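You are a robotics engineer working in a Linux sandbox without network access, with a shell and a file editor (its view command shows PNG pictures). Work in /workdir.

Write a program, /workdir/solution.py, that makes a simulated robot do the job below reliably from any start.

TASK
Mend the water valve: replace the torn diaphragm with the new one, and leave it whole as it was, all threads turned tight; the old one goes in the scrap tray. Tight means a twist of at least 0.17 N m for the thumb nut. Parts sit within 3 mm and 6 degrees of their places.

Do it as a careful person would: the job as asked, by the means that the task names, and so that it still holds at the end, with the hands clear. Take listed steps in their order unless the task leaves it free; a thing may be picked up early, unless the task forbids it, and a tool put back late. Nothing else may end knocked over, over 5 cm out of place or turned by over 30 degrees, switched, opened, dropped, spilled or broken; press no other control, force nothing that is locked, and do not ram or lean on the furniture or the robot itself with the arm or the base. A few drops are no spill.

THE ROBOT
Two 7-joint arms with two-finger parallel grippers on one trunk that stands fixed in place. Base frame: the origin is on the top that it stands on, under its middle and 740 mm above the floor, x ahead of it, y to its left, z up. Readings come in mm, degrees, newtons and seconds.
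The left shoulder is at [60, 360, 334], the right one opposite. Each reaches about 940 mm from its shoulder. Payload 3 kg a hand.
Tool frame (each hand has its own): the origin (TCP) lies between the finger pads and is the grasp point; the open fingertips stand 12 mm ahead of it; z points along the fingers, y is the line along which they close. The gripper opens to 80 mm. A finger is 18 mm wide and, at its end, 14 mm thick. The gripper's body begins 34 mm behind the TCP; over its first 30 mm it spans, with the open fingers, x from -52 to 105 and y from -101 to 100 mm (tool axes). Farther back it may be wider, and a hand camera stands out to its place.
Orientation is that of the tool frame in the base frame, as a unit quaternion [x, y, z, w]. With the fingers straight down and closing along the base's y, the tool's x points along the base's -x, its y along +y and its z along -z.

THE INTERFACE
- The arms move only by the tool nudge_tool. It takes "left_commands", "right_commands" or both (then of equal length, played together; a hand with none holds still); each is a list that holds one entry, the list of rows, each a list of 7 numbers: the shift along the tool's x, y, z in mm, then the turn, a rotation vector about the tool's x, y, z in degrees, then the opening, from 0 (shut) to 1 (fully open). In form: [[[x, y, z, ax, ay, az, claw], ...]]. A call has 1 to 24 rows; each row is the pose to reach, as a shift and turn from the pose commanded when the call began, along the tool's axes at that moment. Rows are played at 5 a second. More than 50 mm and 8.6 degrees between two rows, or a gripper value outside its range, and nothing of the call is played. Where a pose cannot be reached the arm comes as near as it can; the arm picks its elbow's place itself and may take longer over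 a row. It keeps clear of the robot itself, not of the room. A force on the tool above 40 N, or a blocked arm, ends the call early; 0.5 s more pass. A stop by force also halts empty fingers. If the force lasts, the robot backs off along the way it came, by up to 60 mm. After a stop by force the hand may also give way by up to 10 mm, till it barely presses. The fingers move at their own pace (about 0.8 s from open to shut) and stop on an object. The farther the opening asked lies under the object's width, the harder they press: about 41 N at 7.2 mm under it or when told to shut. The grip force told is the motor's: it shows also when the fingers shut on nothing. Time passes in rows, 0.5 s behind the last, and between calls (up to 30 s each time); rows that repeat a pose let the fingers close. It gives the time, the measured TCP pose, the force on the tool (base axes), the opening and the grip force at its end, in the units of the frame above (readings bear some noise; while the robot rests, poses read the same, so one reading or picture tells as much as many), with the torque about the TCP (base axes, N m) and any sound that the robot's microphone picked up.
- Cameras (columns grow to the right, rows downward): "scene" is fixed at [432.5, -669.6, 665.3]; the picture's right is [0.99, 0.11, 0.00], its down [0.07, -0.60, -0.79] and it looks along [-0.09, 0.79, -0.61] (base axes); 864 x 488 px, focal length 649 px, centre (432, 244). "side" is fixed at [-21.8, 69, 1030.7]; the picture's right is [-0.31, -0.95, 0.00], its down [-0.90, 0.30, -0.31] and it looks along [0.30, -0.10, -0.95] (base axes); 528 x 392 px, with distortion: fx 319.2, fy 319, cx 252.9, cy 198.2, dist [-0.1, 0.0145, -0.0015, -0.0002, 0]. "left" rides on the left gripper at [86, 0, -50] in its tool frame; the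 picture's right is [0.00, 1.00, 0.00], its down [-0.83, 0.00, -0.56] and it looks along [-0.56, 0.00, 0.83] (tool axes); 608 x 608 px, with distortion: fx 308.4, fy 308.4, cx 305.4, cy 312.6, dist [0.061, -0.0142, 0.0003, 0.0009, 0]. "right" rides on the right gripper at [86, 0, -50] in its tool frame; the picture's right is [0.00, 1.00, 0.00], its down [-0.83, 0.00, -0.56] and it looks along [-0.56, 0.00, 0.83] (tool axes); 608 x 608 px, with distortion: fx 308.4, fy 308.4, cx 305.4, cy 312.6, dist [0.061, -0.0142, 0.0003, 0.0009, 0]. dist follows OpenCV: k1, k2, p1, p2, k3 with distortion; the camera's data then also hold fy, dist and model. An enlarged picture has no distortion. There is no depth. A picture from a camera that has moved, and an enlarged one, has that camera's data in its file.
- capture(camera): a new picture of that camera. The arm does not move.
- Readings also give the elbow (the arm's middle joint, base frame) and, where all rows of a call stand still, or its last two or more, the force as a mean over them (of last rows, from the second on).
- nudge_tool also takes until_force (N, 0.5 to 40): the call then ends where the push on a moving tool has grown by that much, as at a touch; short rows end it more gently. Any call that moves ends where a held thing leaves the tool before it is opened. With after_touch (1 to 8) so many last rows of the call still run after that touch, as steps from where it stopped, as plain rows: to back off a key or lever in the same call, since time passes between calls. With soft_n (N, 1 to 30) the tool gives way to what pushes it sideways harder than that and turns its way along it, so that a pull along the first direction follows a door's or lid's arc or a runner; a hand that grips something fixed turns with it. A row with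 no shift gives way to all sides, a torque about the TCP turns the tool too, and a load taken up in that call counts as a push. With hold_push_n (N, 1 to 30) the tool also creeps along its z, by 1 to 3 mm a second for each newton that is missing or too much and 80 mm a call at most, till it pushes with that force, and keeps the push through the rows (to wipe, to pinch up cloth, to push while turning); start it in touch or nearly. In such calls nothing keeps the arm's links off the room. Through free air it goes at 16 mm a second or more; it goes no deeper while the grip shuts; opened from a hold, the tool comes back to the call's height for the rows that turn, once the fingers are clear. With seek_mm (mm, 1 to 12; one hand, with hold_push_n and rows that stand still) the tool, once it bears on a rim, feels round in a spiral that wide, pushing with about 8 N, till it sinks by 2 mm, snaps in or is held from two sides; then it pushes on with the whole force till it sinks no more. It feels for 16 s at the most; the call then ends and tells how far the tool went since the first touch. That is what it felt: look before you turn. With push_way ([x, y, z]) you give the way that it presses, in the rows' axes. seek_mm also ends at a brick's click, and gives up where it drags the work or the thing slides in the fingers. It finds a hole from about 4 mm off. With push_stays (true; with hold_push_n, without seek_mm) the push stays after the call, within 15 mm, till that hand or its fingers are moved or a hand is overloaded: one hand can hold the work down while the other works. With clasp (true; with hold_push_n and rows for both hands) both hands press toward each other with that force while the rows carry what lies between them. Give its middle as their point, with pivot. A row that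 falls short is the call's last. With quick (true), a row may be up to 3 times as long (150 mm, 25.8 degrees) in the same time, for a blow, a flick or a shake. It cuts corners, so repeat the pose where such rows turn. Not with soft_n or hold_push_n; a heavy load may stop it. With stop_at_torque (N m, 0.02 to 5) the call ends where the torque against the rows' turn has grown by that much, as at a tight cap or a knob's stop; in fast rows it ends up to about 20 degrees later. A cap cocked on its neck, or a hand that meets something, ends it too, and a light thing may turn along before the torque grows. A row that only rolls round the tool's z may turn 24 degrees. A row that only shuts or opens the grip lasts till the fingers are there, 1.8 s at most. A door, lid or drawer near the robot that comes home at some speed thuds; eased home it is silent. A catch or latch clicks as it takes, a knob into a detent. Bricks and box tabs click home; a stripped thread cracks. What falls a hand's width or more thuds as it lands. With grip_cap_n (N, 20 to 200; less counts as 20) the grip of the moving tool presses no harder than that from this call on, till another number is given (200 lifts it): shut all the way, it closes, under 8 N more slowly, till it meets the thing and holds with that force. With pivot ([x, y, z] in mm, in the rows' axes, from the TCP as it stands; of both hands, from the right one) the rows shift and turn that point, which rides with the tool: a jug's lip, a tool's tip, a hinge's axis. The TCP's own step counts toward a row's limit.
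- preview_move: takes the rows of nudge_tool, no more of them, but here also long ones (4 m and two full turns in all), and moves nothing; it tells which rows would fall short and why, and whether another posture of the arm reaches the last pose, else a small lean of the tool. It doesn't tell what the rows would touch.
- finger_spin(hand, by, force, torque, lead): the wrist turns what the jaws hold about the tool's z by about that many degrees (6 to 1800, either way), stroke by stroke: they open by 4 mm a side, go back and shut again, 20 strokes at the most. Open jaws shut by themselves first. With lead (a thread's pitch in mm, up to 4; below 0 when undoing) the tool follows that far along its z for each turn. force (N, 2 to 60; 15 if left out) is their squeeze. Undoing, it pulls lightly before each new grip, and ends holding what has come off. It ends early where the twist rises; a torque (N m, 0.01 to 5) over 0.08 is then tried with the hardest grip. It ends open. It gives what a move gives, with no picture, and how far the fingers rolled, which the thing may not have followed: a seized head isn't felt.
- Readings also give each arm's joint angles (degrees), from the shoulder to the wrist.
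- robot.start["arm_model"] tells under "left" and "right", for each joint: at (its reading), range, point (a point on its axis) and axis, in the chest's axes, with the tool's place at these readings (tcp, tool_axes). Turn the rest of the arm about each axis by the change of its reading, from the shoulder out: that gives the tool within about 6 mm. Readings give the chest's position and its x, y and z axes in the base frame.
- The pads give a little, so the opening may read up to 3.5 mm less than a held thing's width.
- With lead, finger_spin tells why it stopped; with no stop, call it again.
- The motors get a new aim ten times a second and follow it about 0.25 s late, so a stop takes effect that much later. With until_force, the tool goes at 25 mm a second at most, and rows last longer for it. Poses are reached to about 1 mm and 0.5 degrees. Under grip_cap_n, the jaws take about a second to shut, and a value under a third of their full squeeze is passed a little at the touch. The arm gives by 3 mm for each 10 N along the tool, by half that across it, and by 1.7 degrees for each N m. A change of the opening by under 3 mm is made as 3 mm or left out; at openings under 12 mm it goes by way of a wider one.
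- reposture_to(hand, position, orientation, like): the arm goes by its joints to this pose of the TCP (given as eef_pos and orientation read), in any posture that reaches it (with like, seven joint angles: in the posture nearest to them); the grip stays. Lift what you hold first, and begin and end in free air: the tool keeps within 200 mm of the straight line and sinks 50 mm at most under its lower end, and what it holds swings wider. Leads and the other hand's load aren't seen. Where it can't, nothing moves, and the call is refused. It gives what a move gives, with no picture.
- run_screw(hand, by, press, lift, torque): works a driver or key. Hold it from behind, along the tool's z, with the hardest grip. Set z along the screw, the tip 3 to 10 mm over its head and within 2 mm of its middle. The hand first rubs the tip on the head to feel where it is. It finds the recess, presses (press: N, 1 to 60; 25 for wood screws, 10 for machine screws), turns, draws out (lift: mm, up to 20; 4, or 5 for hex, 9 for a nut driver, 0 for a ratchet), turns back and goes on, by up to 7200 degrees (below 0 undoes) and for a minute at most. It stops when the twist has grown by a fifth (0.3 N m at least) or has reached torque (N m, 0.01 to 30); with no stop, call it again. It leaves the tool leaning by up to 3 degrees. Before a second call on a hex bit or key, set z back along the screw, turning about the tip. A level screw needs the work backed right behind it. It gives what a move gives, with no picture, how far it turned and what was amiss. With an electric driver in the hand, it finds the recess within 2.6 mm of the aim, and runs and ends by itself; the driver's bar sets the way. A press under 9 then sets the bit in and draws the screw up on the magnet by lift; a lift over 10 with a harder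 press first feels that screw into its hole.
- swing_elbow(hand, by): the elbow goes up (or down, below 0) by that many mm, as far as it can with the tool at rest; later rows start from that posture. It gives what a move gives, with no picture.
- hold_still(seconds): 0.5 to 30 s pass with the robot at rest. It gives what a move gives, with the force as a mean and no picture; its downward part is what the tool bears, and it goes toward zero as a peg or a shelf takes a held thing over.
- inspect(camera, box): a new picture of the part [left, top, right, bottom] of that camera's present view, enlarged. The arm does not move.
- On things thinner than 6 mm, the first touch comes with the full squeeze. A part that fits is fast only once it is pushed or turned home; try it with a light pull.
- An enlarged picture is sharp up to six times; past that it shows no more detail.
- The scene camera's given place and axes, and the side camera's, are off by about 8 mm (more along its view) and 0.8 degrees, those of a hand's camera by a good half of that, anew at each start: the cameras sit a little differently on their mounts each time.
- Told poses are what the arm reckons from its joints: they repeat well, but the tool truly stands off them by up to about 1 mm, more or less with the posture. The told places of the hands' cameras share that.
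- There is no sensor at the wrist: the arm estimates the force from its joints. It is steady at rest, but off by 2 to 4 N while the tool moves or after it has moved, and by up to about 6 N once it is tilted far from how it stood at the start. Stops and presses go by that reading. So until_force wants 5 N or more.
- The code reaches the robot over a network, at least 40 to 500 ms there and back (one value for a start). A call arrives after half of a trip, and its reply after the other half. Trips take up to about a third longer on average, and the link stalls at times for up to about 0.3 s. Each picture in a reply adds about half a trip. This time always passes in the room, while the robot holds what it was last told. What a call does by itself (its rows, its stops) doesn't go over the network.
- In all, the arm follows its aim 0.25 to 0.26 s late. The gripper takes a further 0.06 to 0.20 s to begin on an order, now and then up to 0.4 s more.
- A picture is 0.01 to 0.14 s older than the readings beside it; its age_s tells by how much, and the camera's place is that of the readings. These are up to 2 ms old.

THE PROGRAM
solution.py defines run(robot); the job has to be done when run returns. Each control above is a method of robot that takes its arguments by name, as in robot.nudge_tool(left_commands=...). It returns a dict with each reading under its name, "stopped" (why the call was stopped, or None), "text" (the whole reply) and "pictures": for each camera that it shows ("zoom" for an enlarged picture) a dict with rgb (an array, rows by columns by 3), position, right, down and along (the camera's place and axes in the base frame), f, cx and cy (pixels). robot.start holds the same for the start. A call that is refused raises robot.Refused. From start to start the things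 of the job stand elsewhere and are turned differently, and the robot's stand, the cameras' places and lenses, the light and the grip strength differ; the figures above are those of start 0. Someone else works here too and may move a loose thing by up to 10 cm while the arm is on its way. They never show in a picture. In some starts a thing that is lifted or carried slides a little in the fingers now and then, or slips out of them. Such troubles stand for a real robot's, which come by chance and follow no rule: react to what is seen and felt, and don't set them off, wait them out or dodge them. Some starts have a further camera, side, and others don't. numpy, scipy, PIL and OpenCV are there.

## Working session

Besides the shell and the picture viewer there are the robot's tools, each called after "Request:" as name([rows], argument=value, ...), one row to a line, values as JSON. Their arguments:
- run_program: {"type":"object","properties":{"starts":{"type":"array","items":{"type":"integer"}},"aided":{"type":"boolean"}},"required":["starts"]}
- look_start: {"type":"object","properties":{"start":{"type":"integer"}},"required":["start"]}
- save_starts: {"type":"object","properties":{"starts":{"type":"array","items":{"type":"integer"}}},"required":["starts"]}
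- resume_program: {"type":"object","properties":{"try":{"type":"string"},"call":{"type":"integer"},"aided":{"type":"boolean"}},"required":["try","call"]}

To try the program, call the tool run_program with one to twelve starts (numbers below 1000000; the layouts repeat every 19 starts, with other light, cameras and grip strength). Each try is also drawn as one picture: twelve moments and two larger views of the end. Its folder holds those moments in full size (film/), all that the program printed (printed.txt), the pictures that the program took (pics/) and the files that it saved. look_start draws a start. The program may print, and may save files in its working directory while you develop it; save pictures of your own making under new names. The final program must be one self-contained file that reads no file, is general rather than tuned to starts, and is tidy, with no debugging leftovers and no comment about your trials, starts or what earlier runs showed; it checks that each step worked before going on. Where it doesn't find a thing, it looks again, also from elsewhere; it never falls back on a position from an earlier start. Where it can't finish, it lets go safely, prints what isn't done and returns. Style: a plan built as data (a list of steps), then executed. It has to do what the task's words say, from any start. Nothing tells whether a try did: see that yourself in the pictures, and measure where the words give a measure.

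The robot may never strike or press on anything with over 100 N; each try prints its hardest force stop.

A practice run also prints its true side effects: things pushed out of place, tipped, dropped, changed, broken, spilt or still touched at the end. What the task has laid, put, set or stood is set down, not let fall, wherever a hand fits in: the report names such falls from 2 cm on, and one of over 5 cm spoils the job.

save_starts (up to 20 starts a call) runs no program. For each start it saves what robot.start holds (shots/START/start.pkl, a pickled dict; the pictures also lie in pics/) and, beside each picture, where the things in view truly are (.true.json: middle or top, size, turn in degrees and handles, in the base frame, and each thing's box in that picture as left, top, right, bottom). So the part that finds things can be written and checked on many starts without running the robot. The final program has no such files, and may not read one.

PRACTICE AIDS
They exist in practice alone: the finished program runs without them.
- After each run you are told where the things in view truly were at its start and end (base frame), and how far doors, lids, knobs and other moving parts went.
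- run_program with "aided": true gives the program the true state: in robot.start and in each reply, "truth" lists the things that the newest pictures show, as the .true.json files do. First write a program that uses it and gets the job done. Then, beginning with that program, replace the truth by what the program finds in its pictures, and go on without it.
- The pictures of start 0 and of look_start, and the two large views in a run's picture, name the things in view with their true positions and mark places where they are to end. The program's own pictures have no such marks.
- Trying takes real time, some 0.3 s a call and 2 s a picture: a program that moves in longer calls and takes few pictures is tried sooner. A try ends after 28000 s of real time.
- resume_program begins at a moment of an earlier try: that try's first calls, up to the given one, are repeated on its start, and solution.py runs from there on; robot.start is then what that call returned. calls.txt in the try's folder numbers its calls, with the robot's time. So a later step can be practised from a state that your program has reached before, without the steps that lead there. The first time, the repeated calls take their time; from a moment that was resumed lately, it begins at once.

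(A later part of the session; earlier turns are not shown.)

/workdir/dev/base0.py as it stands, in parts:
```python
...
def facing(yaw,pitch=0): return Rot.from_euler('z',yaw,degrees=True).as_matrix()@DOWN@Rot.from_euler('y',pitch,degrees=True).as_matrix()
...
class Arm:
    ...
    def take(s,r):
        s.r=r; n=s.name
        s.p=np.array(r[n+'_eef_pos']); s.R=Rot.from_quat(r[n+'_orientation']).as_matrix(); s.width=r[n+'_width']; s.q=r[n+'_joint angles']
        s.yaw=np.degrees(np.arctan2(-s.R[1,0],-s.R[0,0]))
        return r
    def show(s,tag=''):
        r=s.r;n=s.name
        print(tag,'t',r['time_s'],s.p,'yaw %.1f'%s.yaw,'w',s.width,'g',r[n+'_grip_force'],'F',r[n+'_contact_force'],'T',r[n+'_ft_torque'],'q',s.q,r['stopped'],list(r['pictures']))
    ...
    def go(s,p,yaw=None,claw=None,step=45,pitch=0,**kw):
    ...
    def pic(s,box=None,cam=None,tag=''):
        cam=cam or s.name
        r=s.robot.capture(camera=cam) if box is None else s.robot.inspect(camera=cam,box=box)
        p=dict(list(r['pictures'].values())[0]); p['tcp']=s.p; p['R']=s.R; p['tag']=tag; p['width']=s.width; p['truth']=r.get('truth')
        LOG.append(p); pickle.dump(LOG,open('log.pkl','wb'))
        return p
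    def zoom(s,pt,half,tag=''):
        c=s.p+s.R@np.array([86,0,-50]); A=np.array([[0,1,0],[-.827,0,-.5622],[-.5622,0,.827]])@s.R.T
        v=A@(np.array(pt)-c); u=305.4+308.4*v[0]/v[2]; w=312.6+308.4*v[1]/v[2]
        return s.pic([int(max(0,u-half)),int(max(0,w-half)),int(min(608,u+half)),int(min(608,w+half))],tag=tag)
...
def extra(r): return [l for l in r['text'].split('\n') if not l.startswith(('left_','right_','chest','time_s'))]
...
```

```bash
cd /workdir; mkdir -p src; cat > src/10_geometry.py <<'E'
import itertools
from dataclasses import dataclass, field
from functools import cached_property

import cv2
import numpy as np
from scipy.optimize import least_squares
from scipy.spatial.transform import Rotation

UP = np.array([0.0, 0.0, 1.0])


class Failure(Exception):
    """A step cannot be finished."""


class Slip(Exception):
    """The part is no longer in the fingers."""


# ---------------------------------------------------------------- poses (4 x 4, mm and degrees)

def pose(position=(0, 0, 0), turn=(0, 0, 0)):
    matrix = np.eye(4)
    matrix[:3, :3] = cv2.Rodrigues(np.radians(np.asarray(turn, float)))[0]
    matrix[:3, 3] = position
    return matrix


def inverse(matrix):
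    return np.linalg.inv(matrix)


def apply(matrix, points):
    return np.asarray(points, float) @ matrix[:3, :3].T + matrix[:3, 3]


def turn_of(matrix):
    return Rotation.from_matrix(matrix[:3, :3]).as_rotvec(degrees=True)


def moved(matrix, shift=(0, 0, 0), turn=(0, 0, 0)):
    """The pose shifted, and turned about its own origin, in base axes."""
    result = pose(turn=turn) @ matrix
    result[:3, 3] = matrix[:3, 3] + shift
    return result


def raised(matrix, height):
    return moved(matrix, height * UP)


def yaw_of(matrix):
    return np.degrees(np.arctan2(matrix[1, 0], matrix[0, 0]))


def tilt_of(matrix):
    return np.degrees(np.arccos(np.clip(matrix[2, 2], -1, 1)))


def unit(vector):
    return vector / (np.linalg.norm(vector, axis=-1, keepdims=True) + 1e-12)


def length(vector):
    return np.linalg.norm(vector, axis=-1)


def grid(*axes):
    return np.stack(np.meshgrid(*axes, indexing="ij"), -1).reshape(-1, len(axes)).astype(float)


def span(half, step):
    count = int(half / step)
    return np.arange(-count, count + 1) * step


# ---------------------------------------------------------------- solids

def slab(origin, way, low, high):
    """Where rays enter and leave the space between two planes."""
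    way = np.where(np.abs(way) < 1e-9, 1e-9, way)
    first, second = (low - origin) / way, (high - origin) / way
    return np.minimum(first, second), np.maximum(first, second)


def circle(x, y, z, radius, spacing):
    angles = np.linspace(0, 2 * np.pi, max(10, int(2 * np.pi * radius / spacing)), endpoint=False)
    cos, sin = np.cos(angles), np.sin(angles)
    return np.c_[x + radius * cos, y + radius * sin, 0 * cos + z, -sin, cos, 0 * cos]


def line(start, end, spacing):
    count = int(length(end - start) / spacing)
    shares = (np.arange(count)[:, None] + 0.5) / max(count, 1)
    return np.c_[start + shares * (end - start), np.tile(unit(end - start), (count, 1))]


@dataclass
class Cylinder:
    radius: float
    low: float
    high: float
    x: float = 0.0
    y: float = 0.0

    def distance(self, points):
        across = np.hypot(points[..., 0] - self.x, points[..., 1] - self.y) - self.radius
        along = np.maximum(self.low - points[..., 2], points[..., 2] - self.high)
        return np.hypot(np.maximum(across, 0), np.maximum(along, 0)) + np.minimum(np.maximum(across, along), 0)

    def entry(self, eye, ways, shrink):
        """For rays from the eye, the multiple of each way at which it enters (infinite for a miss)."""
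        offset, flat = eye[:2] - (self.x, self.y), ways[..., :2]
        a, b = (flat ** 2).sum(-1) + 1e-12, flat @ offset
        square = b ** 2 - a * (offset @ offset - (self.radius - shrink) ** 2)
        root = np.sqrt(np.maximum(square, 0))
        near, far = slab(eye[2], ways[..., 2], self.low + shrink, self.high - shrink)
        near, far = np.maximum(near, (-b - root) / a), np.minimum(far, (-b + root) / a)
        return np.where((near < far) & (far > 0), near, np.inf)

    def edges(self, eye, spacing):
        """Rows of point and tangent: both rims, and the flanks as seen from the eye."""
        rows = [circle(self.x, self.y, z, self.radius, spacing) for z in (self.low, self.high)]
        offset = eye[:2] - (self.x, self.y)
        if length(offset) > 1.1 * self.radius:
            for side in (-1, 1):
                angle = np.arctan2(offset[1], offset[0]) + side * np.arccos(self.radius / length(offset))
                foot = np.array([self.x + self.radius * np.cos(angle), self.y + self.radius * np.sin(angle), 0])
                rows.append(line(foot + self.low * UP, foot + self.high * UP, spacing))
        return np.vstack(rows)


class Block:
    def __init__(self, low, high, at=None):
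        self.half = (np.array(high, float) - low) / 2
        self.at = (np.eye(4) if at is None else at) @ pose(low + self.half)
        self.into = inverse(self.at)

    def distance(self, points):
        outside = np.abs(apply(self.into, points)) - self.half
        return length(np.maximum(outside, 0)) + np.minimum(outside.max(-1), 0)

    def entry(self, eye, ways, shrink):
        near, far = slab(apply(self.into, eye), ways @ self.at[:3, :3], shrink - self.half, self.half - shrink)
        near, far = near.max(-1), far.min(-1)
        return np.where((near < far) & (far > 0), near, np.inf)

    def edges(self, eye, spacing):
        signs = grid((-1, 1), (-1, 1), (-1, 1))
        return np.vstack([line(*apply(self.at, np.array([a, b]) * self.half), spacing)
                          for a, b in itertools.combinations(signs, 2) if (a != b).sum() == 1])


@dataclass(eq=False)
class Thing:
    """Solids and the rims of holes (x, y, z, radius) in their own frame, and where that frame is."""
    name: str
    solids: list
    rims: list = field(default_factory=list)
    pose: np.ndarray = None

    def distance(self, points):
        local = apply(inverse(self.pose), points)
        return np.min([solid.distance(local) for solid in self.solids], axis=0)

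    def entry(self, eye, ways):
        eye, ways = apply(inverse(self.pose), eye), ways @ self.pose[:3, :3]
        return np.min([solid.entry(eye, ways, 0.0) for solid in self.solids], axis=0)

    def outline(self, at, eye, spacing):
        """Points and tangents (base frame) of the edges that the eye would see with the thing at a pose."""
        eye = apply(inverse(at), eye)
        rows = np.vstack([solid.edges(eye, spacing) for solid in self.solids]
                         + [circle(*rim, spacing) for rim in self.rims])
        ways = rows[:, :3] - eye
        rows = rows[np.all([solid.entry(eye, ways, 0.12) >= 1 for solid in self.solids], axis=0)]
        return apply(at, rows[:, :3]), rows[:, 3:] @ at[:3, :3].T
E
cat > dev/meas.py <<'E'
import sys,pickle,json
exec(open('src/10_geometry.py').read())
np.set_printoptions(precision=2,suppress=True,linewidth=200)
from PIL import Image
class V:
    def __init__(s,p,mount=np.eye(4)):
        s.p=p; T=np.eye(4); T[:3,:3]=Rotation.from_matrix(np.array([p['right'],p['down'],p['along']]).T).as_matrix(); T[:3,3]=p['position']
        s.told=T; s.set(mount); s.img=cv2.GaussianBlur(p['rgb'].astype(np.float32),(0,0),0.8)
    def set(s,m): s.T=s.told@m; s.eye=s.T[:3,3]
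    def project(s,P):
        c=(P-s.eye)@s.T[:3,:3]; x,y=c[...,0]/c[...,2],c[...,1]/c[...,2]; p=s.p
        k1,k2,p1,p2,k3=p.get('dist',np.zeros(5)); r=x*x+y*y; g=1+r*(k1+r*(k2+r*k3))
        return np.stack([p['f']*(x*g+2*p1*x*y+p2*(r+2*x*x))+p['cx']-OFF,p.get('fy',p['f'])*(y*g+p1*(r+2*y*y)+2*p2*x*y)+p['cy']-OFF],-1)
OFF=0.5
def match(v,P,Tn,reach):
    px=v.project(P); t=unit(v.project(P+.1*Tn)-px); n=np.c_[-t[:,1],t[:,0]]
    o=np.arange(-reach-1,reach+1.01,.5); S=(px[:,None]+o[None,:,None]*n[:,None]).astype(np.float32)
    prof=sum(cv2.remap(v.img,(S+k*t[:,None]).astype(np.float32),None,cv2.INTER_LINEAR,borderMode=cv2.BORDER_REPLICATE) for k in(-1.5,0,1.5))/3
    g=length(prof[:,2:]-prof[:,:-2]); o=o[1:-1]
    pk=(g[:,1:-1]>g[:,:-2])&(g[:,1:-1]>=g[:,2:])&(g[:,1:-1]>2.5)
    sc=pk*g[:,1:-1]/(g[:,1:-1]+8)*np.exp(-.5*(o[1:-1]/(.7*reach))**2)
    i=sc.argmax(1); a=np.arange(len(i)); l,m,r=g[a,i],g[a,i+1],g[a,i+2]
    d=o[i+1]+.25*(l-r)/np.minimum(l-2*m+r,-1e-6)
    ok=(sc.max(1)>0)&(px>3).all(1)&(px<604).all(1)
    return px+d[:,None]*n,n,ok
def allrows(th,eye):
    return np.vstack([circle_n(s.x,s.y,z,s.radius) for s in th.solids if isinstance(s,Cylinder) for z in (s.low,s.high)]+[circle_n(*r) for r in th.rims]+[blk(s) for s in th.solids if isinstance(s,Block)])
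def blk(s):
    signs = grid((-1, 1), (-1, 1), (-1, 1)); R=[]
    for a,b in itertools.combinations(signs,2):
        if (a!=b).sum()==1:
            A,B=apply(s.at,np.array([a,b])*s.half); R.append(line(A,B,length(A-B)/12.5))
    return np.vstack(R)
def circle_n(x,y,z,r): return circle(x,y,z,r,2*np.pi*r/48.5)
def fitdims(make,x0,views,reaches=(10,6,4,3,2,2),sig=None,draw=None):
    """make(x, i) -> Thing with pose for view i"""
    x0=np.array(x0,float); x=x0.copy(); sig=np.ones(len(x))*3 if sig is None else np.array(sig,float)
    for reach in reaches:
        M=[]
        for i,v in enumerate(views):
            th=make(x,i); rows=allrows(th,None); e=apply(inverse(th.pose),v.eye)
            vis=np.all([s.entry(e,rows[:,:3]-e,.12)>=1 for s in th.solids],0)
            q,n,ok=match(v,apply(th.pose,rows[:,:3]),rows[:,3:]@th.pose[:3,:3].T,reach); M.append((q,n,ok&vis,vis))
        def res(x):
            R=[]
            for i,(v,(q,n,ok,_)) in enumerate(zip(views,M)):
                th=make(x,i); R.append(((v.project(apply(th.pose,allrows(th,None)[:,:3]))-q)*n).sum(1)[ok])
            return np.concatenate(R+[(x-x0)/sig*.3])
        x=least_squares(res,x,loss='cauchy',f_scale=reach/5,max_nfev=15).x
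    r=res(x); print('inl',(abs(r)<.7).sum(),'of',sum(m[3].sum() for m in M),'med',np.median(abs(r)).round(2))
    if draw is not None:
        for i,v in enumerate(views):
            th=make(x,i); im=cv2.resize(v.p['rgb'],None,fx=1,fy=1).copy(); px=v.project(apply(th.pose,allrows(th,None)[:,:3])); q,n,ok,vis=M[i]
            good=ok&(abs(((px-q)*n).sum(1))<.8)
            for p,g in zip(px[vis],good[vis]): cv2.circle(im,tuple(np.clip(np.round(p*16),-9999,99999).astype(int).tolist()),20,(0,255,0) if g else (255,0,255),-1,cv2.LINE_AA,4)
            draw.append(im)
    return x
def save(ims,cols=3):
    while len(ims)%cols: ims.append(ims[0]*0)
    Image.fromarray(np.vstack([np.hstack(ims[i:i+cols]) for i in range(0,len(ims),cols)])).save('dev/a.png')
def holes(p):
    hsv=cv2.cvtColor(cv2.GaussianBlur(p['rgb'],(0,0),1),cv2.COLOR_RGB2HSV)
    m=((hsv[...,0]>14)&(hsv[...,0]<30)&(hsv[...,1]>120)&(hsv[...,2]>65)).astype(np.uint8)
    cs,h=cv2.findContours(m,cv2.RETR_CCOMP,cv2.CHAIN_APPROX_NONE)
    return [np.array(cv2.fitEllipse(c)[0]) for c,k in zip(cs,h[0]) if k[3]>=0 and 25<cv2.contourArea(c)<700]
if __name__=='__main__':
    L=[p for p in pickle.load(open('runs/004_start2/log.pkl','rb')) if p['tag']=='cal']
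    N=np.array([[280,-3,80.],[280,101,81.2]]); obs=[]; views=[V(p) for p in L]
    for v in views:
        H=np.array(holes(v.p))
        for k in range(2):
            d=length(H-v.project(N[k])); 
            if d.min()<25: obs.append((v,k,H[d.argmin()]))
    def res(x):
        R=[]
        for v,k,px in obs: v.set(pose(x[:3],x[3:6])); R+=list(v.project(x[6+3*k:9+3*k])-px)
        return R+[(x[8]+x[11])/2-80.5]
    for it in range(2):
        s=least_squares(res,np.r_[np.zeros(6),N.ravel()]); print(len(obs),s.x,'\n',s.fun); res(s.x)
        mount=pose(s.x[:3],s.x[3:6]); N2=s.x[6:].reshape(2,3); obs=[]
        for v in views:
            for k in range(2):
                x=fitdims(lambda x,i:Thing('n',[Cylinder(12,-14,0)],[(0,0,0,3.3)],pose(x)),N2[k],[v],(2,2))
                obs.append((v,k,v.project(x)))
                if it: print(x)
    np.save('dev/mount2.npy',mount)
E
python3 dev/meas.py | grep -v inl
```

```text
11 [-34.32   6.05   9.28  -0.27  12.4  -17.31 299.53   0.44  79.55 261.31  97.02  81.44] 
 [ 0.25  0.4   0.1   0.37 -0.35 -0.02  0.36 -0.43 -0.6   0.18  0.19 -0.4   0.5  -0.24 -0.08 -0.06 -0.32  0.06 -0.78  0.61  0.74 -0.38 -0.  ]
14 [ -5.46  -0.02   6.29  -0.37   0.84   0.   280.52  -2.83  79.65 279.34 100.14  81.32] 
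 [-0.14  0.47  0.45  0.02 -0.32 -0.14 -0.09 -0.29 -0.64  0.33 -0.6   0.44  0.67 -0.29  0.53 -0.11 -0.56 -0.33  0.33 -0.16 -0.77  0.49 -0.2   0.66  0.88 -0.58  0.47 -0.48 -0.01]
[282.74  -4.03  76.78]
[279.78 100.26  80.76]
[280.6   -2.62  79.2 ]
[279.64 101.44  80.49]
[279.31  -2.67  77.38]
[279.18  99.81  81.25]
[278.82  -3.81  77.73]
[279.99  99.99  82.16]
[279.81  -6.49  77.1 ]
[278.53  99.69  79.56]
[280.49  -3.55  78.79]
[281.4   99.1   84.87]
[281.05  -2.73  80.64]
[279.7  100.07  81.96]
```

```bash
cd /workdir; cat > dev/m2.py <<'E'
import sys; sys.path.insert(0,'dev')
from meas import *
import meas
L4=pickle.load(open('runs/004_start2/log.pkl','rb')); L3=pickle.load(open('runs/003_start2/log.pkl','rb'))
L=[p for p in L4 if p['tag']=='cal']+[[p for p in L4 if p['tag']=='nut'][0]]+L3[:5]
views=[V(p) for p in L]
x=np.array([-5.46,-0.02,6.29,-0.37,0.84,0.,280.52,-2.83,79.65,279.34,100.14,81.32])
def res(x):
    R=[]
    for v,k,px in obs: v.set(pose(x[:3],x[3:6])); P=x[6+3*k:9+3*k]; R+=list((v.project(P)-px)*((P-v.eye)@v.T[:3,2])/v.p['f'])
    return R+[(x[8]+x[11])/2-80.5]
for it in range(4):
    obs=[];D=[]
    for v in views:
        v.set(pose(x[:3],x[3:6]))
        for k in range(2):
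            P=x[6+3*k:9+3*k]; px=v.project(P)
            if not((px>30).all() and (px<580).all()) or (v.p['tag']=='nut' and k): continue
            y=fitdims(lambda x,i:Thing('n',[Cylinder(12,-.5,0)],[(0,0,0,3.3)],pose(x)),P,[v],(8,4,3,2,2) if it==0 else (4,2,2),draw=D)
            obs.append((v,k,v.project(y)))
            if it==3: print(y)
    s=least_squares(res,x); x=s.x; print(len(obs),s.x,'\n',s.fun)
np.save('dev/mount2.npy',pose(x[:3],x[3:6]))
E
python3 dev/m2.py | grep -v inl | tail -28
```

```text
 [ 0.04  0.28  0.1  -0.02 -0.25 -0.2  -0.23 -0.19 -0.28 -0.08 -0.31 -0.08  0.32 -0.38  0.32 -0.29 -0.15 -0.31  0.32 -0.17 -0.4   0.44 -0.23  0.55  0.35 -0.27  0.22  0.04  0.01  0.06  0.14 -0.04  0.07
 -0.27  0.12  0.27 -0.01  0.32  0.    0.32 -0.08  0.08 -0.02 -0.2  -0.02  0.16  0.  ]
[280.97  -4.06  77.72]
[281.   100.67  80.71]
[279.5   -3.03  80.11]
[280.74 102.22  80.23]
[279.29  -3.2   79.25]
[280.04 100.32  81.39]
[278.05  -3.84  78.18]
[280.6  100.43  82.08]
[278.72  -6.93  77.07]
[279.88 100.31  81.09]
[280.56  -3.27  80.4 ]
[282.91  98.97  85.8 ]
[280.15  -3.31  81.77]
[280.6   99.8   82.06]
[279.83  -4.25  80.17]
[280.    -3.87  87.12]
[280.52  97.91  87.78]
[279.89  -3.53  79.84]
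[280.32 100.85  80.67]
[280.34 101.01  80.56]
[281.1   -3.94  77.96]
[280.72 100.5   81.28]
[281.3   -4.15  77.61]
23 [ -4.21   0.26   5.55  -0.24   0.32   0.86 279.76  -3.19  79.62 280.37 100.36  81.39] 
 [ 0.03  0.28  0.09 -0.04 -0.23 -0.18 -0.23 -0.2  -0.28 -0.08 -0.32 -0.08  0.31 -0.39  0.32 -0.29 -0.14 -0.31  0.31 -0.17 -0.4   0.44 -0.22  0.56  0.34 -0.27  0.22  0.05  0.01  0.06  0.14 -0.04  0.07
 -0.27  0.12  0.27 -0.02  0.33  0.01  0.32 -0.09  0.08 -0.02 -0.19 -0.02  0.15  0.  ]
```

```bash
cd /workdir; cat > dev/m3.py <<'E'
import sys; sys.path.insert(0,'dev')
from meas import *
import meas
L4=pickle.load(open('runs/004_start2/log.pkl','rb')); L3=pickle.load(open('runs/003_start2/log.pkl','rb'))
L=[p for p in L4 if p['tag']=='cal']+L3[1:5]
mount=np.load('dev/mount2.npy')
views=[V(p,mount) for p in L]
names='nutR holeR shankR headZ flangeR drumR drumZ bossR bossZ stemR stemZ earR flangeZ'.split()
d0=[12,3.3,7.5,14,38,32,21,11,37,4,47,12,6]
def make(x,i):
    nutR,holeR,shankR,headZ,flangeR,drumR,drumZ,bossR,bossZ,stemR,stemZ,earR,fz=x[:13]
    S=[Cylinder(flangeR,0,fz),Cylinder(drumR,fz,drumZ),Cylinder(bossR,drumZ,bossZ),Cylinder(stemR,bossZ,stemZ-1),Cylinder(stemR-1,stemZ-.3,stemZ)];H=[]
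    for y in(-52,52): S+=[Cylinder(earR,0,fz,0,y),Cylinder(shankR,6,6+headZ,0,y),Cylinder(nutR,6+headZ,34,0,y)]; H.append((0,y,34,holeR))
    q=x[13+6*i:19+6*i]
    return Thing('v',S,H,pose(q[:3],q[3:])@pose((0,0,-34)))
D=[]
x=fitdims(make,d0+[280,48.6,80.5,1,0,0]*len(views),views,reaches=(6,4,3,2,2),draw=D)
print(dict(zip(names,x[:13].round(2).tolist()))); print(x[13:].reshape(-1,6))
save([D[0],D[8],D[10]])
E
python3 dev/m3.py
```

```text
inl 5504 of 7772 med 0.31
{'nutR': 12.05, 'holeR': 3.09, 'shankR': 7.33, 'headZ': 16.22, 'flangeR': 38.01, 'drumR': 30.99, 'drumZ': 21.09, 'bossR': 10.99, 'bossZ': 36.94, 'stemR': 3.79, 'stemZ': 46.58, 'earR': 12.05, 'flangeZ': 6.09}
[[280.46  48.41  79.85   1.28   0.04  -0.39]
 [280.17  49.16  80.1    0.97   0.26  -0.43]
 [279.54  48.86  79.86   1.05   0.32  -0.41]
 [279.44  48.74  80.21   1.05   0.    -0.48]
 [279.67  48.27  80.27   0.92  -0.31  -0.27]
 [280.49  47.92  80.2    1.35   0.11  -0.53]
 [280.36  48.96  80.07   0.87   0.2   -0.38]
 [280.13  48.67  79.88   0.98   0.2   -0.37]
 [280.03  48.73  79.79   0.99   0.18  -0.34]
 [280.55  48.49  80.07   1.26   0.07  -0.39]
 [280.54  48.47  80.05   1.31   0.06  -0.37]]
```

View /workdir/dev/a.png

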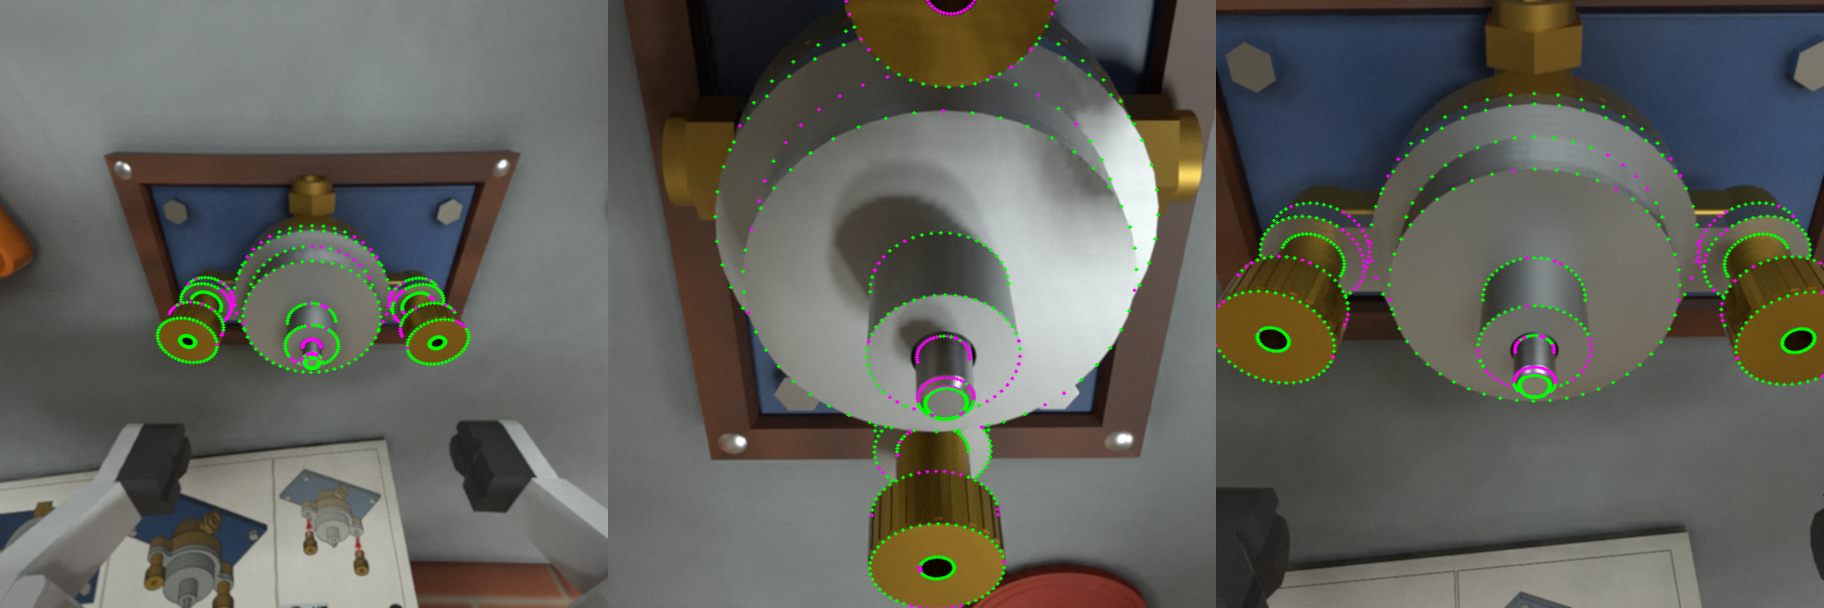

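```bash
cd /workdir; cat >> dev/m3.py <<'E'
Z=[inverse(v.T)@pose(q[:3],q[3:]) for v,q in zip(views,x[13:].reshape(-1,6))]
def res(y,idx):
    R=[]
    for i in idx:
        W=views[i].told@pose(y[:3],y[3:6])@Z[i]
        R+=list(W[:3,3]-y[6:9])+list((turn_of(W)-y[9:12])*1.0)
    return np.array(R+[y[8]-80.5]+list(y[3:6]*0.1))
for idx in (range(11),[0,1,2,3,4,7,8,9,10]):
    s=least_squares(res,np.r_[np.zeros(6),280,50,80,0,0,0],args=(idx,)); print(s.x); print(res(s.x,range(11))[:66].reshape(-1,6))
np.save('dev/mount2b.npy',pose(s.x[:3],s.x[3:6]))
for v in views: print(v.p['tcp'],v.p['R'].T@(v.p['position']-v.p['tcp']))
E
python3 dev/m3.py | tail -36
cat > dev/m4.py <<'E'
import sys; sys.path.insert(0,'dev')
from meas import *
L=pickle.load(open('runs/005_start2/log.pkl','rb'))
mount=np.load('dev/mount2b.npy')
D=[]
views=[V(p,mount) for p in L if p['tag']in('plate','old')]
names='rimR recR earR earZ studR studZ diaR diaZ nubR nubZ plR plZ hubR hubZ stemZ rimZ frX frY frZ inX inY'.split()
d0=[38,33.5,12,-10,3,22,32.5,0,6.5,12,24,3,11,16,46.6,-14,66,99,-32,54,87]
n=len(d0)
def make(x,i):
    rimR,recR,earR,earZ,studR,studZ,diaR,diaZ,nubR,nubZ,plR,plZ,hubR,hubZ,stemZ,rimZ,frX,frY,frZ,inX,inY=x[:n]
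    q=x[n+10*i:n+10+10*i]
    S=[Cylinder(rimR,rimZ,0),Block((-frX,-frY,frZ-1),(frX,frY,frZ)),Block((-inX,-inY,frZ-1),(inX,inY,frZ))];H=[(0,0,0,recR),(q[6],q[7],0.0,diaR)]
    for y in(-52,52): S+=[Cylinder(earR,earZ,0,0,y),Cylinder(studR,0,studZ-1,0,y),Cylinder(studR-1,studZ-.3,studZ,0,y)]
    if i<2: S+=[Cylinder(plR,0,plZ,q[8],q[9]),Cylinder(hubR,plZ,hubZ,q[8],q[9]),Cylinder(3.8,hubZ,stemZ-1,q[8],q[9]),Cylinder(2.8,stemZ-.3,stemZ,q[8],q[9])]
    else: S+=[Cylinder(nubR,0,nubZ,q[6],q[7])]
    return Thing('v',S,H,pose(q[:3],q[3:6]))
x=fitdims(make,d0+[280,50.5,46.3,1,0,0,0,0,0,0]*len(views),views,reaches=(14,10,8,6,4,3,2,2),draw=D)
print(dict(zip(names,x[:n].round(2).tolist()))); print(x[n:].reshape(-1,10))
save(D[:3])
E
python3 dev/m4.py
```

```text
 [280.54  48.47  80.05   1.31   0.06  -0.37]]
[ -4.88   0.     4.99  -0.35   0.57   0.27 280.12  48.51  80.5    1.13   0.06   0.23]
[[-0.04 -0.1  -0.17  0.02 -0.12  0.  ]
 [-0.12  0.31  0.06 -0.13  0.03 -0.03]
 [-0.38  0.01 -0.17  0.08  0.2  -0.01]
 [-0.27  0.23  0.17  0.06  0.06 -0.09]
 [-0.24  0.1   0.24 -0.23 -0.19  0.12]
 [ 0.6  -0.38  0.16  0.35  0.17 -0.14]
 [ 0.44  0.24  0.04 -0.15  0.02  0.02]
 [ 0.01 -0.23 -0.15 -0.03  0.02  0.03]
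 [-0.09 -0.17 -0.25 -0.02 -0.    0.06]
 [ 0.05 -0.    0.04 -0.   -0.09  0.01]
 [ 0.03 -0.02  0.03  0.05 -0.1   0.03]]
[ -4.01   0.09   4.89  -0.28   0.23   0.64 279.97  48.51  80.5    1.07   0.02  -0.25]
[[ 0.03 -0.07 -0.15  0.01 -0.02 -0.01]
 [-0.05  0.27  0.09 -0.16  0.04 -0.05]
 [-0.24 -0.06 -0.15  0.11  0.14 -0.03]
 [-0.07  0.19  0.19  0.18  0.02 -0.1 ]
 [-0.03  0.13  0.26 -0.09 -0.14  0.11]
 [ 0.91 -0.33  0.18  0.47  0.13 -0.15]
 [ 0.65  0.06  0.06 -0.16 -0.02  0.01]
 [ 0.11 -0.29 -0.13 -0.05 -0.02  0.02]
 [ 0.01 -0.23 -0.22 -0.04 -0.04  0.05]
 [ 0.13  0.04  0.07 -0.01  0.01 -0.01]
 [ 0.11  0.02  0.05  0.04 -0.    0.02]]
[279.7  50.1 134.4] [ 86.4   -0.87 -49.87]
[279.9  50.2 135.8] [ 86.17  -0.51 -49.45]
[280.4  49.7 134.9] [ 86.17  -0.19 -49.49]
[280.4  50.  134.8] [ 86.1   -0.53 -49.78]
[280.1  50.1 134.9] [ 86.2   -0.71 -49.48]
[279.7  50.2 220.6] [ 86.4   -0.35 -49.68]
[279.3  49.2 219.8] [ 86.1   -0.76 -49.6 ]
[280.3  49.9 130.4] [ 86.67  -0.55 -49.58]
[280.4  49.5 130.3] [ 86.47  -0.45 -49.58]
[280.1  50.1 129.7] [ 86.5   -0.69 -49.6 ]
[280.1  50.1 129.7] [ 86.5   -0.79 -49.6 ]
inl 1743 of 3672 med 0.32
{'rimR': 37.98, 'recR': 32.53, 'earR': 11.04, 'earZ': -10.84, 'studR': 2.96, 'studZ': 21.08, 'diaR': 32.42, 'diaZ': -0.0, 'nubR': 6.93, 'nubZ': 10.91, 'plR': 24.52, 'plZ': 0.0, 'hubR': 11.22, 'hubZ': 12.12, 'stemZ': 44.94, 'rimZ': -14.69, 'frX': 62.46, 'frY': 88.65, 'frZ': -22.88, 'inX': 50.85, 'inY': 77.06}
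[[280.64  49.4   47.06  -1.04  -0.19  -0.32  -0.42   0.06   1.76   0.17]
 [280.16  49.58  47.05  -1.04  -0.11  -0.33   0.    -0.3    0.01   1.75]
 [280.11  49.56  46.79  -1.03  -0.15  -0.31  -0.14  -0.38   0.     0.  ]
 [280.54  49.25  46.89  -1.02  -0.14  -0.33  -0.6   -0.01   0.     0.  ]]
```

View /workdir/dev/a.png

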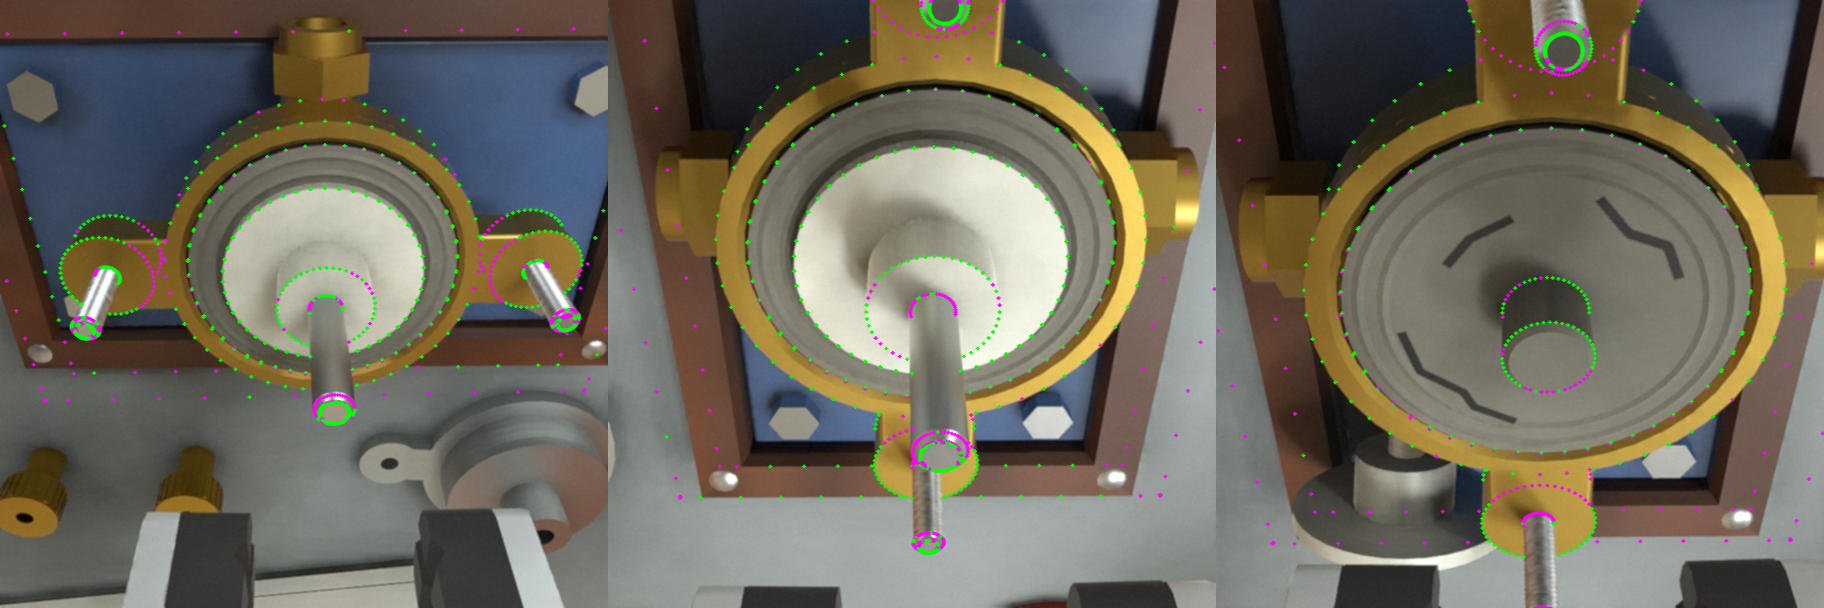

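```bash
cd /workdir; cat dev/base0.py > solution.py; cat >> solution.py <<'E'
def run(robot):
    a=Arm(robot,'right'); b=Arm(robot,'left')
    a.go([a.p[0],a.p[1],350]); b.go([b.p[0],b.p[1],350])
    a.go([330,-100,330],0); 
    b.go([330,330,330],-90); b.pic(tag='survey')
    b.go([330,150,400],-90,pitch=-55.8); b.pic(tag='hand')
    a.go([330,-100,330],90,claw=0.3); b.pic(tag='hand')
    b.go([330,330,330],-90)
    b.go([330,520,330],-90)
    a.go([280,-230,330],90,claw=1); a.pic(tag='survey')
    a.go([280,60,330],90); a.pic(tag='survey')
    a.go([180,0,200],180); a.pic(tag='pole')
    a.go([239,-185,120],90); a.pic(tag='tray')
    a.go([239,-185,120],0); a.pic(tag='tray')
    a.go([239,-185,160],0)
    a.go([233,245,160],90)
    a.go([233,245,70],90); a.zoom([233,245,4],100,tag='new')
    a.go([233,245,70],150); a.zoom([233,245,4],100,tag='new')
    a.go([280,50,200],90)
    q=list(a.q)
    for like in ([60,0,0,140,0,40,-30],[20,0,40,140,0,40,-30],[60,0,0,140,0,40,-30]):
        a.take(robot.reposture_to(hand='right',position=[280,50,200],orientation=Rot.from_matrix(facing(90)).as_quat().tolist(),like=like)); a.show('rep'); print(extra(a.r))
    print(' '*1600)
E
```

```text
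(no output)
```

Request:
run_program(starts=[2], aided=true)

```text
start 2: the program ran to its end; ended at 52 s after 31 calls; force stops 0; side effects: none; picture: runs/007_start2/film.png
truly, at the start (base frame, mm): new diaphragm middle [233.0, 245.0, 8.0], turned -116.0 degrees; valve cover middle [280.0, 49.0, 65.0], turned -90.0 degrees; thumb nut middle [280.0, 101.0, 67.0], turned -90.0 degrees; thumb nut middle [280.0, -3.0, 66.0], turned -90.0 degrees; cal scrap top [239.0, -185.0, 4.0], turned -77.0 degrees; leaflet middle [592.0, -71.0, 133.0], turned -81.0 degrees; water valve body middle [280.0, 50.0, 35.0], turned -90.0 degrees
truly, at the end (base frame, mm): new diaphragm middle [233.0, 245.0, 8.0], turned -116.0 degrees; push plate middle [280.0, 49.0, 70.0], turned -90.0 degrees; valve cover middle [280.0, 49.0, 65.0], turned -90.0 degrees; thumb nut middle [280.0, 101.0, 67.0], turned -90.0 degrees; thumb nut middle [280.0, -3.0, 66.0], turned -90.0 degrees; cal scrap top [239.0, -185.0, 4.0], turned -77.0 degrees; water valve body middle [280.0, 50.0, 35.0], turned -90.0 degrees; scrap tray middle [239.0, -185.0, 11.0], turned -77.0 degrees; leaflet middle [592.0, -71.0, 133.0], turned -81.0 degrees
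go t 39.3 [233.5 246.   72.7] yaw 90.0 w 79.9 g 0.0 F [-0.7, -3.0, -0.7] T [0.44, -0.08, 0.11] q [38.4, 43.9, 37.8, 106.8, -38.9, 42.6, 8.1] None []
go t 42.5 [232.  244.   69.9] yaw 150.2 w 79.9 g 0.1 F [-0.3, -1.8, -0.9] T [0.19, -0.05, 0.06] q [30.8, 49.4, 47.0, 105.9, -48.9, 47.3, -46.7] None []
go t 45.0 [279.5  50.6 199.6] yaw 89.8 w 79.9 g 0.1 F [-0.5, -0.8, -0.7] T [0.12, 0.0, -0.06] q [-7.9, -5.5, 70.2, 142.7, 8.7, 39.5, -34.3] None []
rep t 47.8 [280.   49.8 199.7] yaw 89.8 w 79.9 g 0.0 F [0.8, -0.1, 0.2] T [0.04, 0.11, 0.15] q [61.1, -2.2, 0.7, 143.2, 0.1, 38.7, -28.1] None []
[]
rep t 49.7 [280.1  50.2 200.2] yaw 89.8 w 79.9 g 0.0 F [0.4, -0.8, -0.8] T [0.09, 0.11, 0.12] q [23.5, -2.8, 38.4, 143.1, 2.8, 38.8, -30.1] None []
[]
rep t 51.7 [280.1  50.1 200. ] yaw 89.8 w 79.9 g 0.0 F [-0.4, -2.0, -1.0] T [0.2, 0.05, 0.12] q [54.4, -2.2, 7.4, 143.1, 0.5, 38.7, -28.4] None []
[]
```

```bash
cd /workdir; cat runs/007*/printed.txt | cut -c1-330 | sed 's/ None \[\]//; s/, / /g; s/ F .* q/ q/' ; cat > dev/m5.py <<'E'
import sys; sys.path.insert(0,'dev')
from meas import *
L=pickle.load(open('runs/007_start2/log.pkl','rb'))
D=[]
for p in L:
    if p['tag']=='hand':
        v=V(p); X,Z=np.meshgrid(np.arange(-152,152,.5),np.arange(280,-24,-.5))
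        im=cv2.remap(p['rgb'],v.project(np.stack([330+X,0*X-100,330+Z],-1)).astype(np.float32),None,cv2.INTER_LINEAR)
        for k in range(-140,141,20):
            cv2.line(im,(304+2*k,0),(304+2*k,608),(0,255,0) if k%100 else (255,255,0),1); cv2.putText(im,str(k),(304+2*k,600),0,.35,(255,255,255))
        for k in range(0,281,20):
            cv2.line(im,(0,560-2*k),(608,560-2*k),(0,255,0) if k%100 else (255,255,0),1); cv2.putText(im,str(k),(0,560-2*k),0,.35,(255,255,255))
        D.append(im)
D.append(cv2.resize(np.array(Image.open('shots/17/pics/000_scene.png'))[:304,:304,:3],(608,608)))
save(D)
E
python3 dev/m5.py
```

```text
go t 0.8 [568.2 -97.3 350. ] yaw -0.2 w 79.9 g 0.2 q [22.5 3.4 5.0 111.7 -0.3 64.9 27.8]
go t 1.9 [574.7 290.4 350.7] yaw 0.1 w 79.9 g 0.0 q [4.8 -5.6 2.8 122.4 0.4 63.2 7.5]
go t 4.5 [ 330.8 -100.1  331. ] yaw -0.2 w 79.9 g 0.0 q [30.0 -31.4 12.9 148.9 7.5 61.9 37.7]
go t 7.5 [330.5 329.8 328.8] yaw -90.2 w 79.9 g 0.0 q [17.2 -54.2 -9.8 163.2 -8.3 70.9 -76.0]
go t 9.7 [330.5 150.2 400.8] yaw -89.6 w 79.9 g 0.0 q [45.6 -58.3 -24.9 166.1 37.8 47.5 -84.0]
go t 13.0 [330.  -99.6 329.9] yaw 90.3 w 23.8 g 0.0 q [48.1 -30.6 -3.8 149.1 -2.3 61.5 -44.4]
go t 15.2 [329.6 329.5 329.1] yaw -89.8 w 79.9 g 0.2 q [17.2 -54.9 -10.0 163.5 -8.3 70.6 -75.6]
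go t 16.8 [329.1 520.1 330.2] yaw -90.1 w 79.9 g 0.1 q [4.1 -50.7 -31.2 156.6 -24.7 71.5 -98.6]
go t 18.4 [ 279.6 -229.7  330. ] yaw 90.2 w 79.9 g 0.1 q [40.6 -58.2 -9.0 164.8 -7.8 73.5 -52.0]
go t 21.4 [281.2  59.3 329.9] yaw 89.8 w 79.9 g 0.1 q [52.0 -12.4 9.9 132.7 2.2 59.6 -29.5]
go t 25.4 [179.4  -0.5 200.3] yaw 179.8 w 79.9 g 0.1 q [67.0 -16.2 4.9 158.3 2.6 38.1 -110.1]
go t 29.4 [ 235.9 -168.9  125.5] yaw 97.4 w 79.9 g 0.0 q [-8.8 -89.0 90.2 173.8 90.2 88.8 -100.0]
go t 31.2 [ 238.4 -172.1  124.4] yaw 67.2 w 79.9 g 0.1 q [-9.9 -84.2 89.0 173.7 88.1 84.5 -70.6]
go t 33.1 [ 240.3 -175.9  140. ] yaw 37.6 w 79.9 g 0.1 q [-11.0 -98.8 88.6 173.7 89.3 99.1 -42.2]
go t 34.4 [238.9 -79.4 144.4] yaw 49.5 w 79.9 g 0.0 q [-14.5 -82.1 86.0 160.3 83.0 84.1 -44.2]
go t 39.3 [233.5 246.   72.7] yaw 90.0 w 79.9 g 0.0 q [38.4 43.9 37.8 106.8 -38.9 42.6 8.1]
go t 42.5 [232.  244.   69.9] yaw 150.2 w 79.9 g 0.1 q [30.8 49.4 47.0 105.9 -48.9 47.3 -46.7]
go t 45.0 [279.5  50.6 199.6] yaw 89.8 w 79.9 g 0.1 q [-7.9 -5.5 70.2 142.7 8.7 39.5 -34.3]
rep t 47.8 [280.   49.8 199.7] yaw 89.8 w 79.9 g 0.0 q [61.1 -2.2 0.7 143.2 0.1 38.7 -28.1]
[]
rep t 49.7 [280.1  50.2 200.2] yaw 89.8 w 79.9 g 0.0 q [23.5 -2.8 38.4 143.1 2.8 38.8 -30.1]
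[]
rep t 51.7 [280.1  50.1 200. ] yaw 89.8 w 79.9 g 0.0 q [54.4 -2.2 7.4 143.1 0.5 38.7 -28.4]
[]
                                                                                                                                                                                                                                                                                                                                          
```

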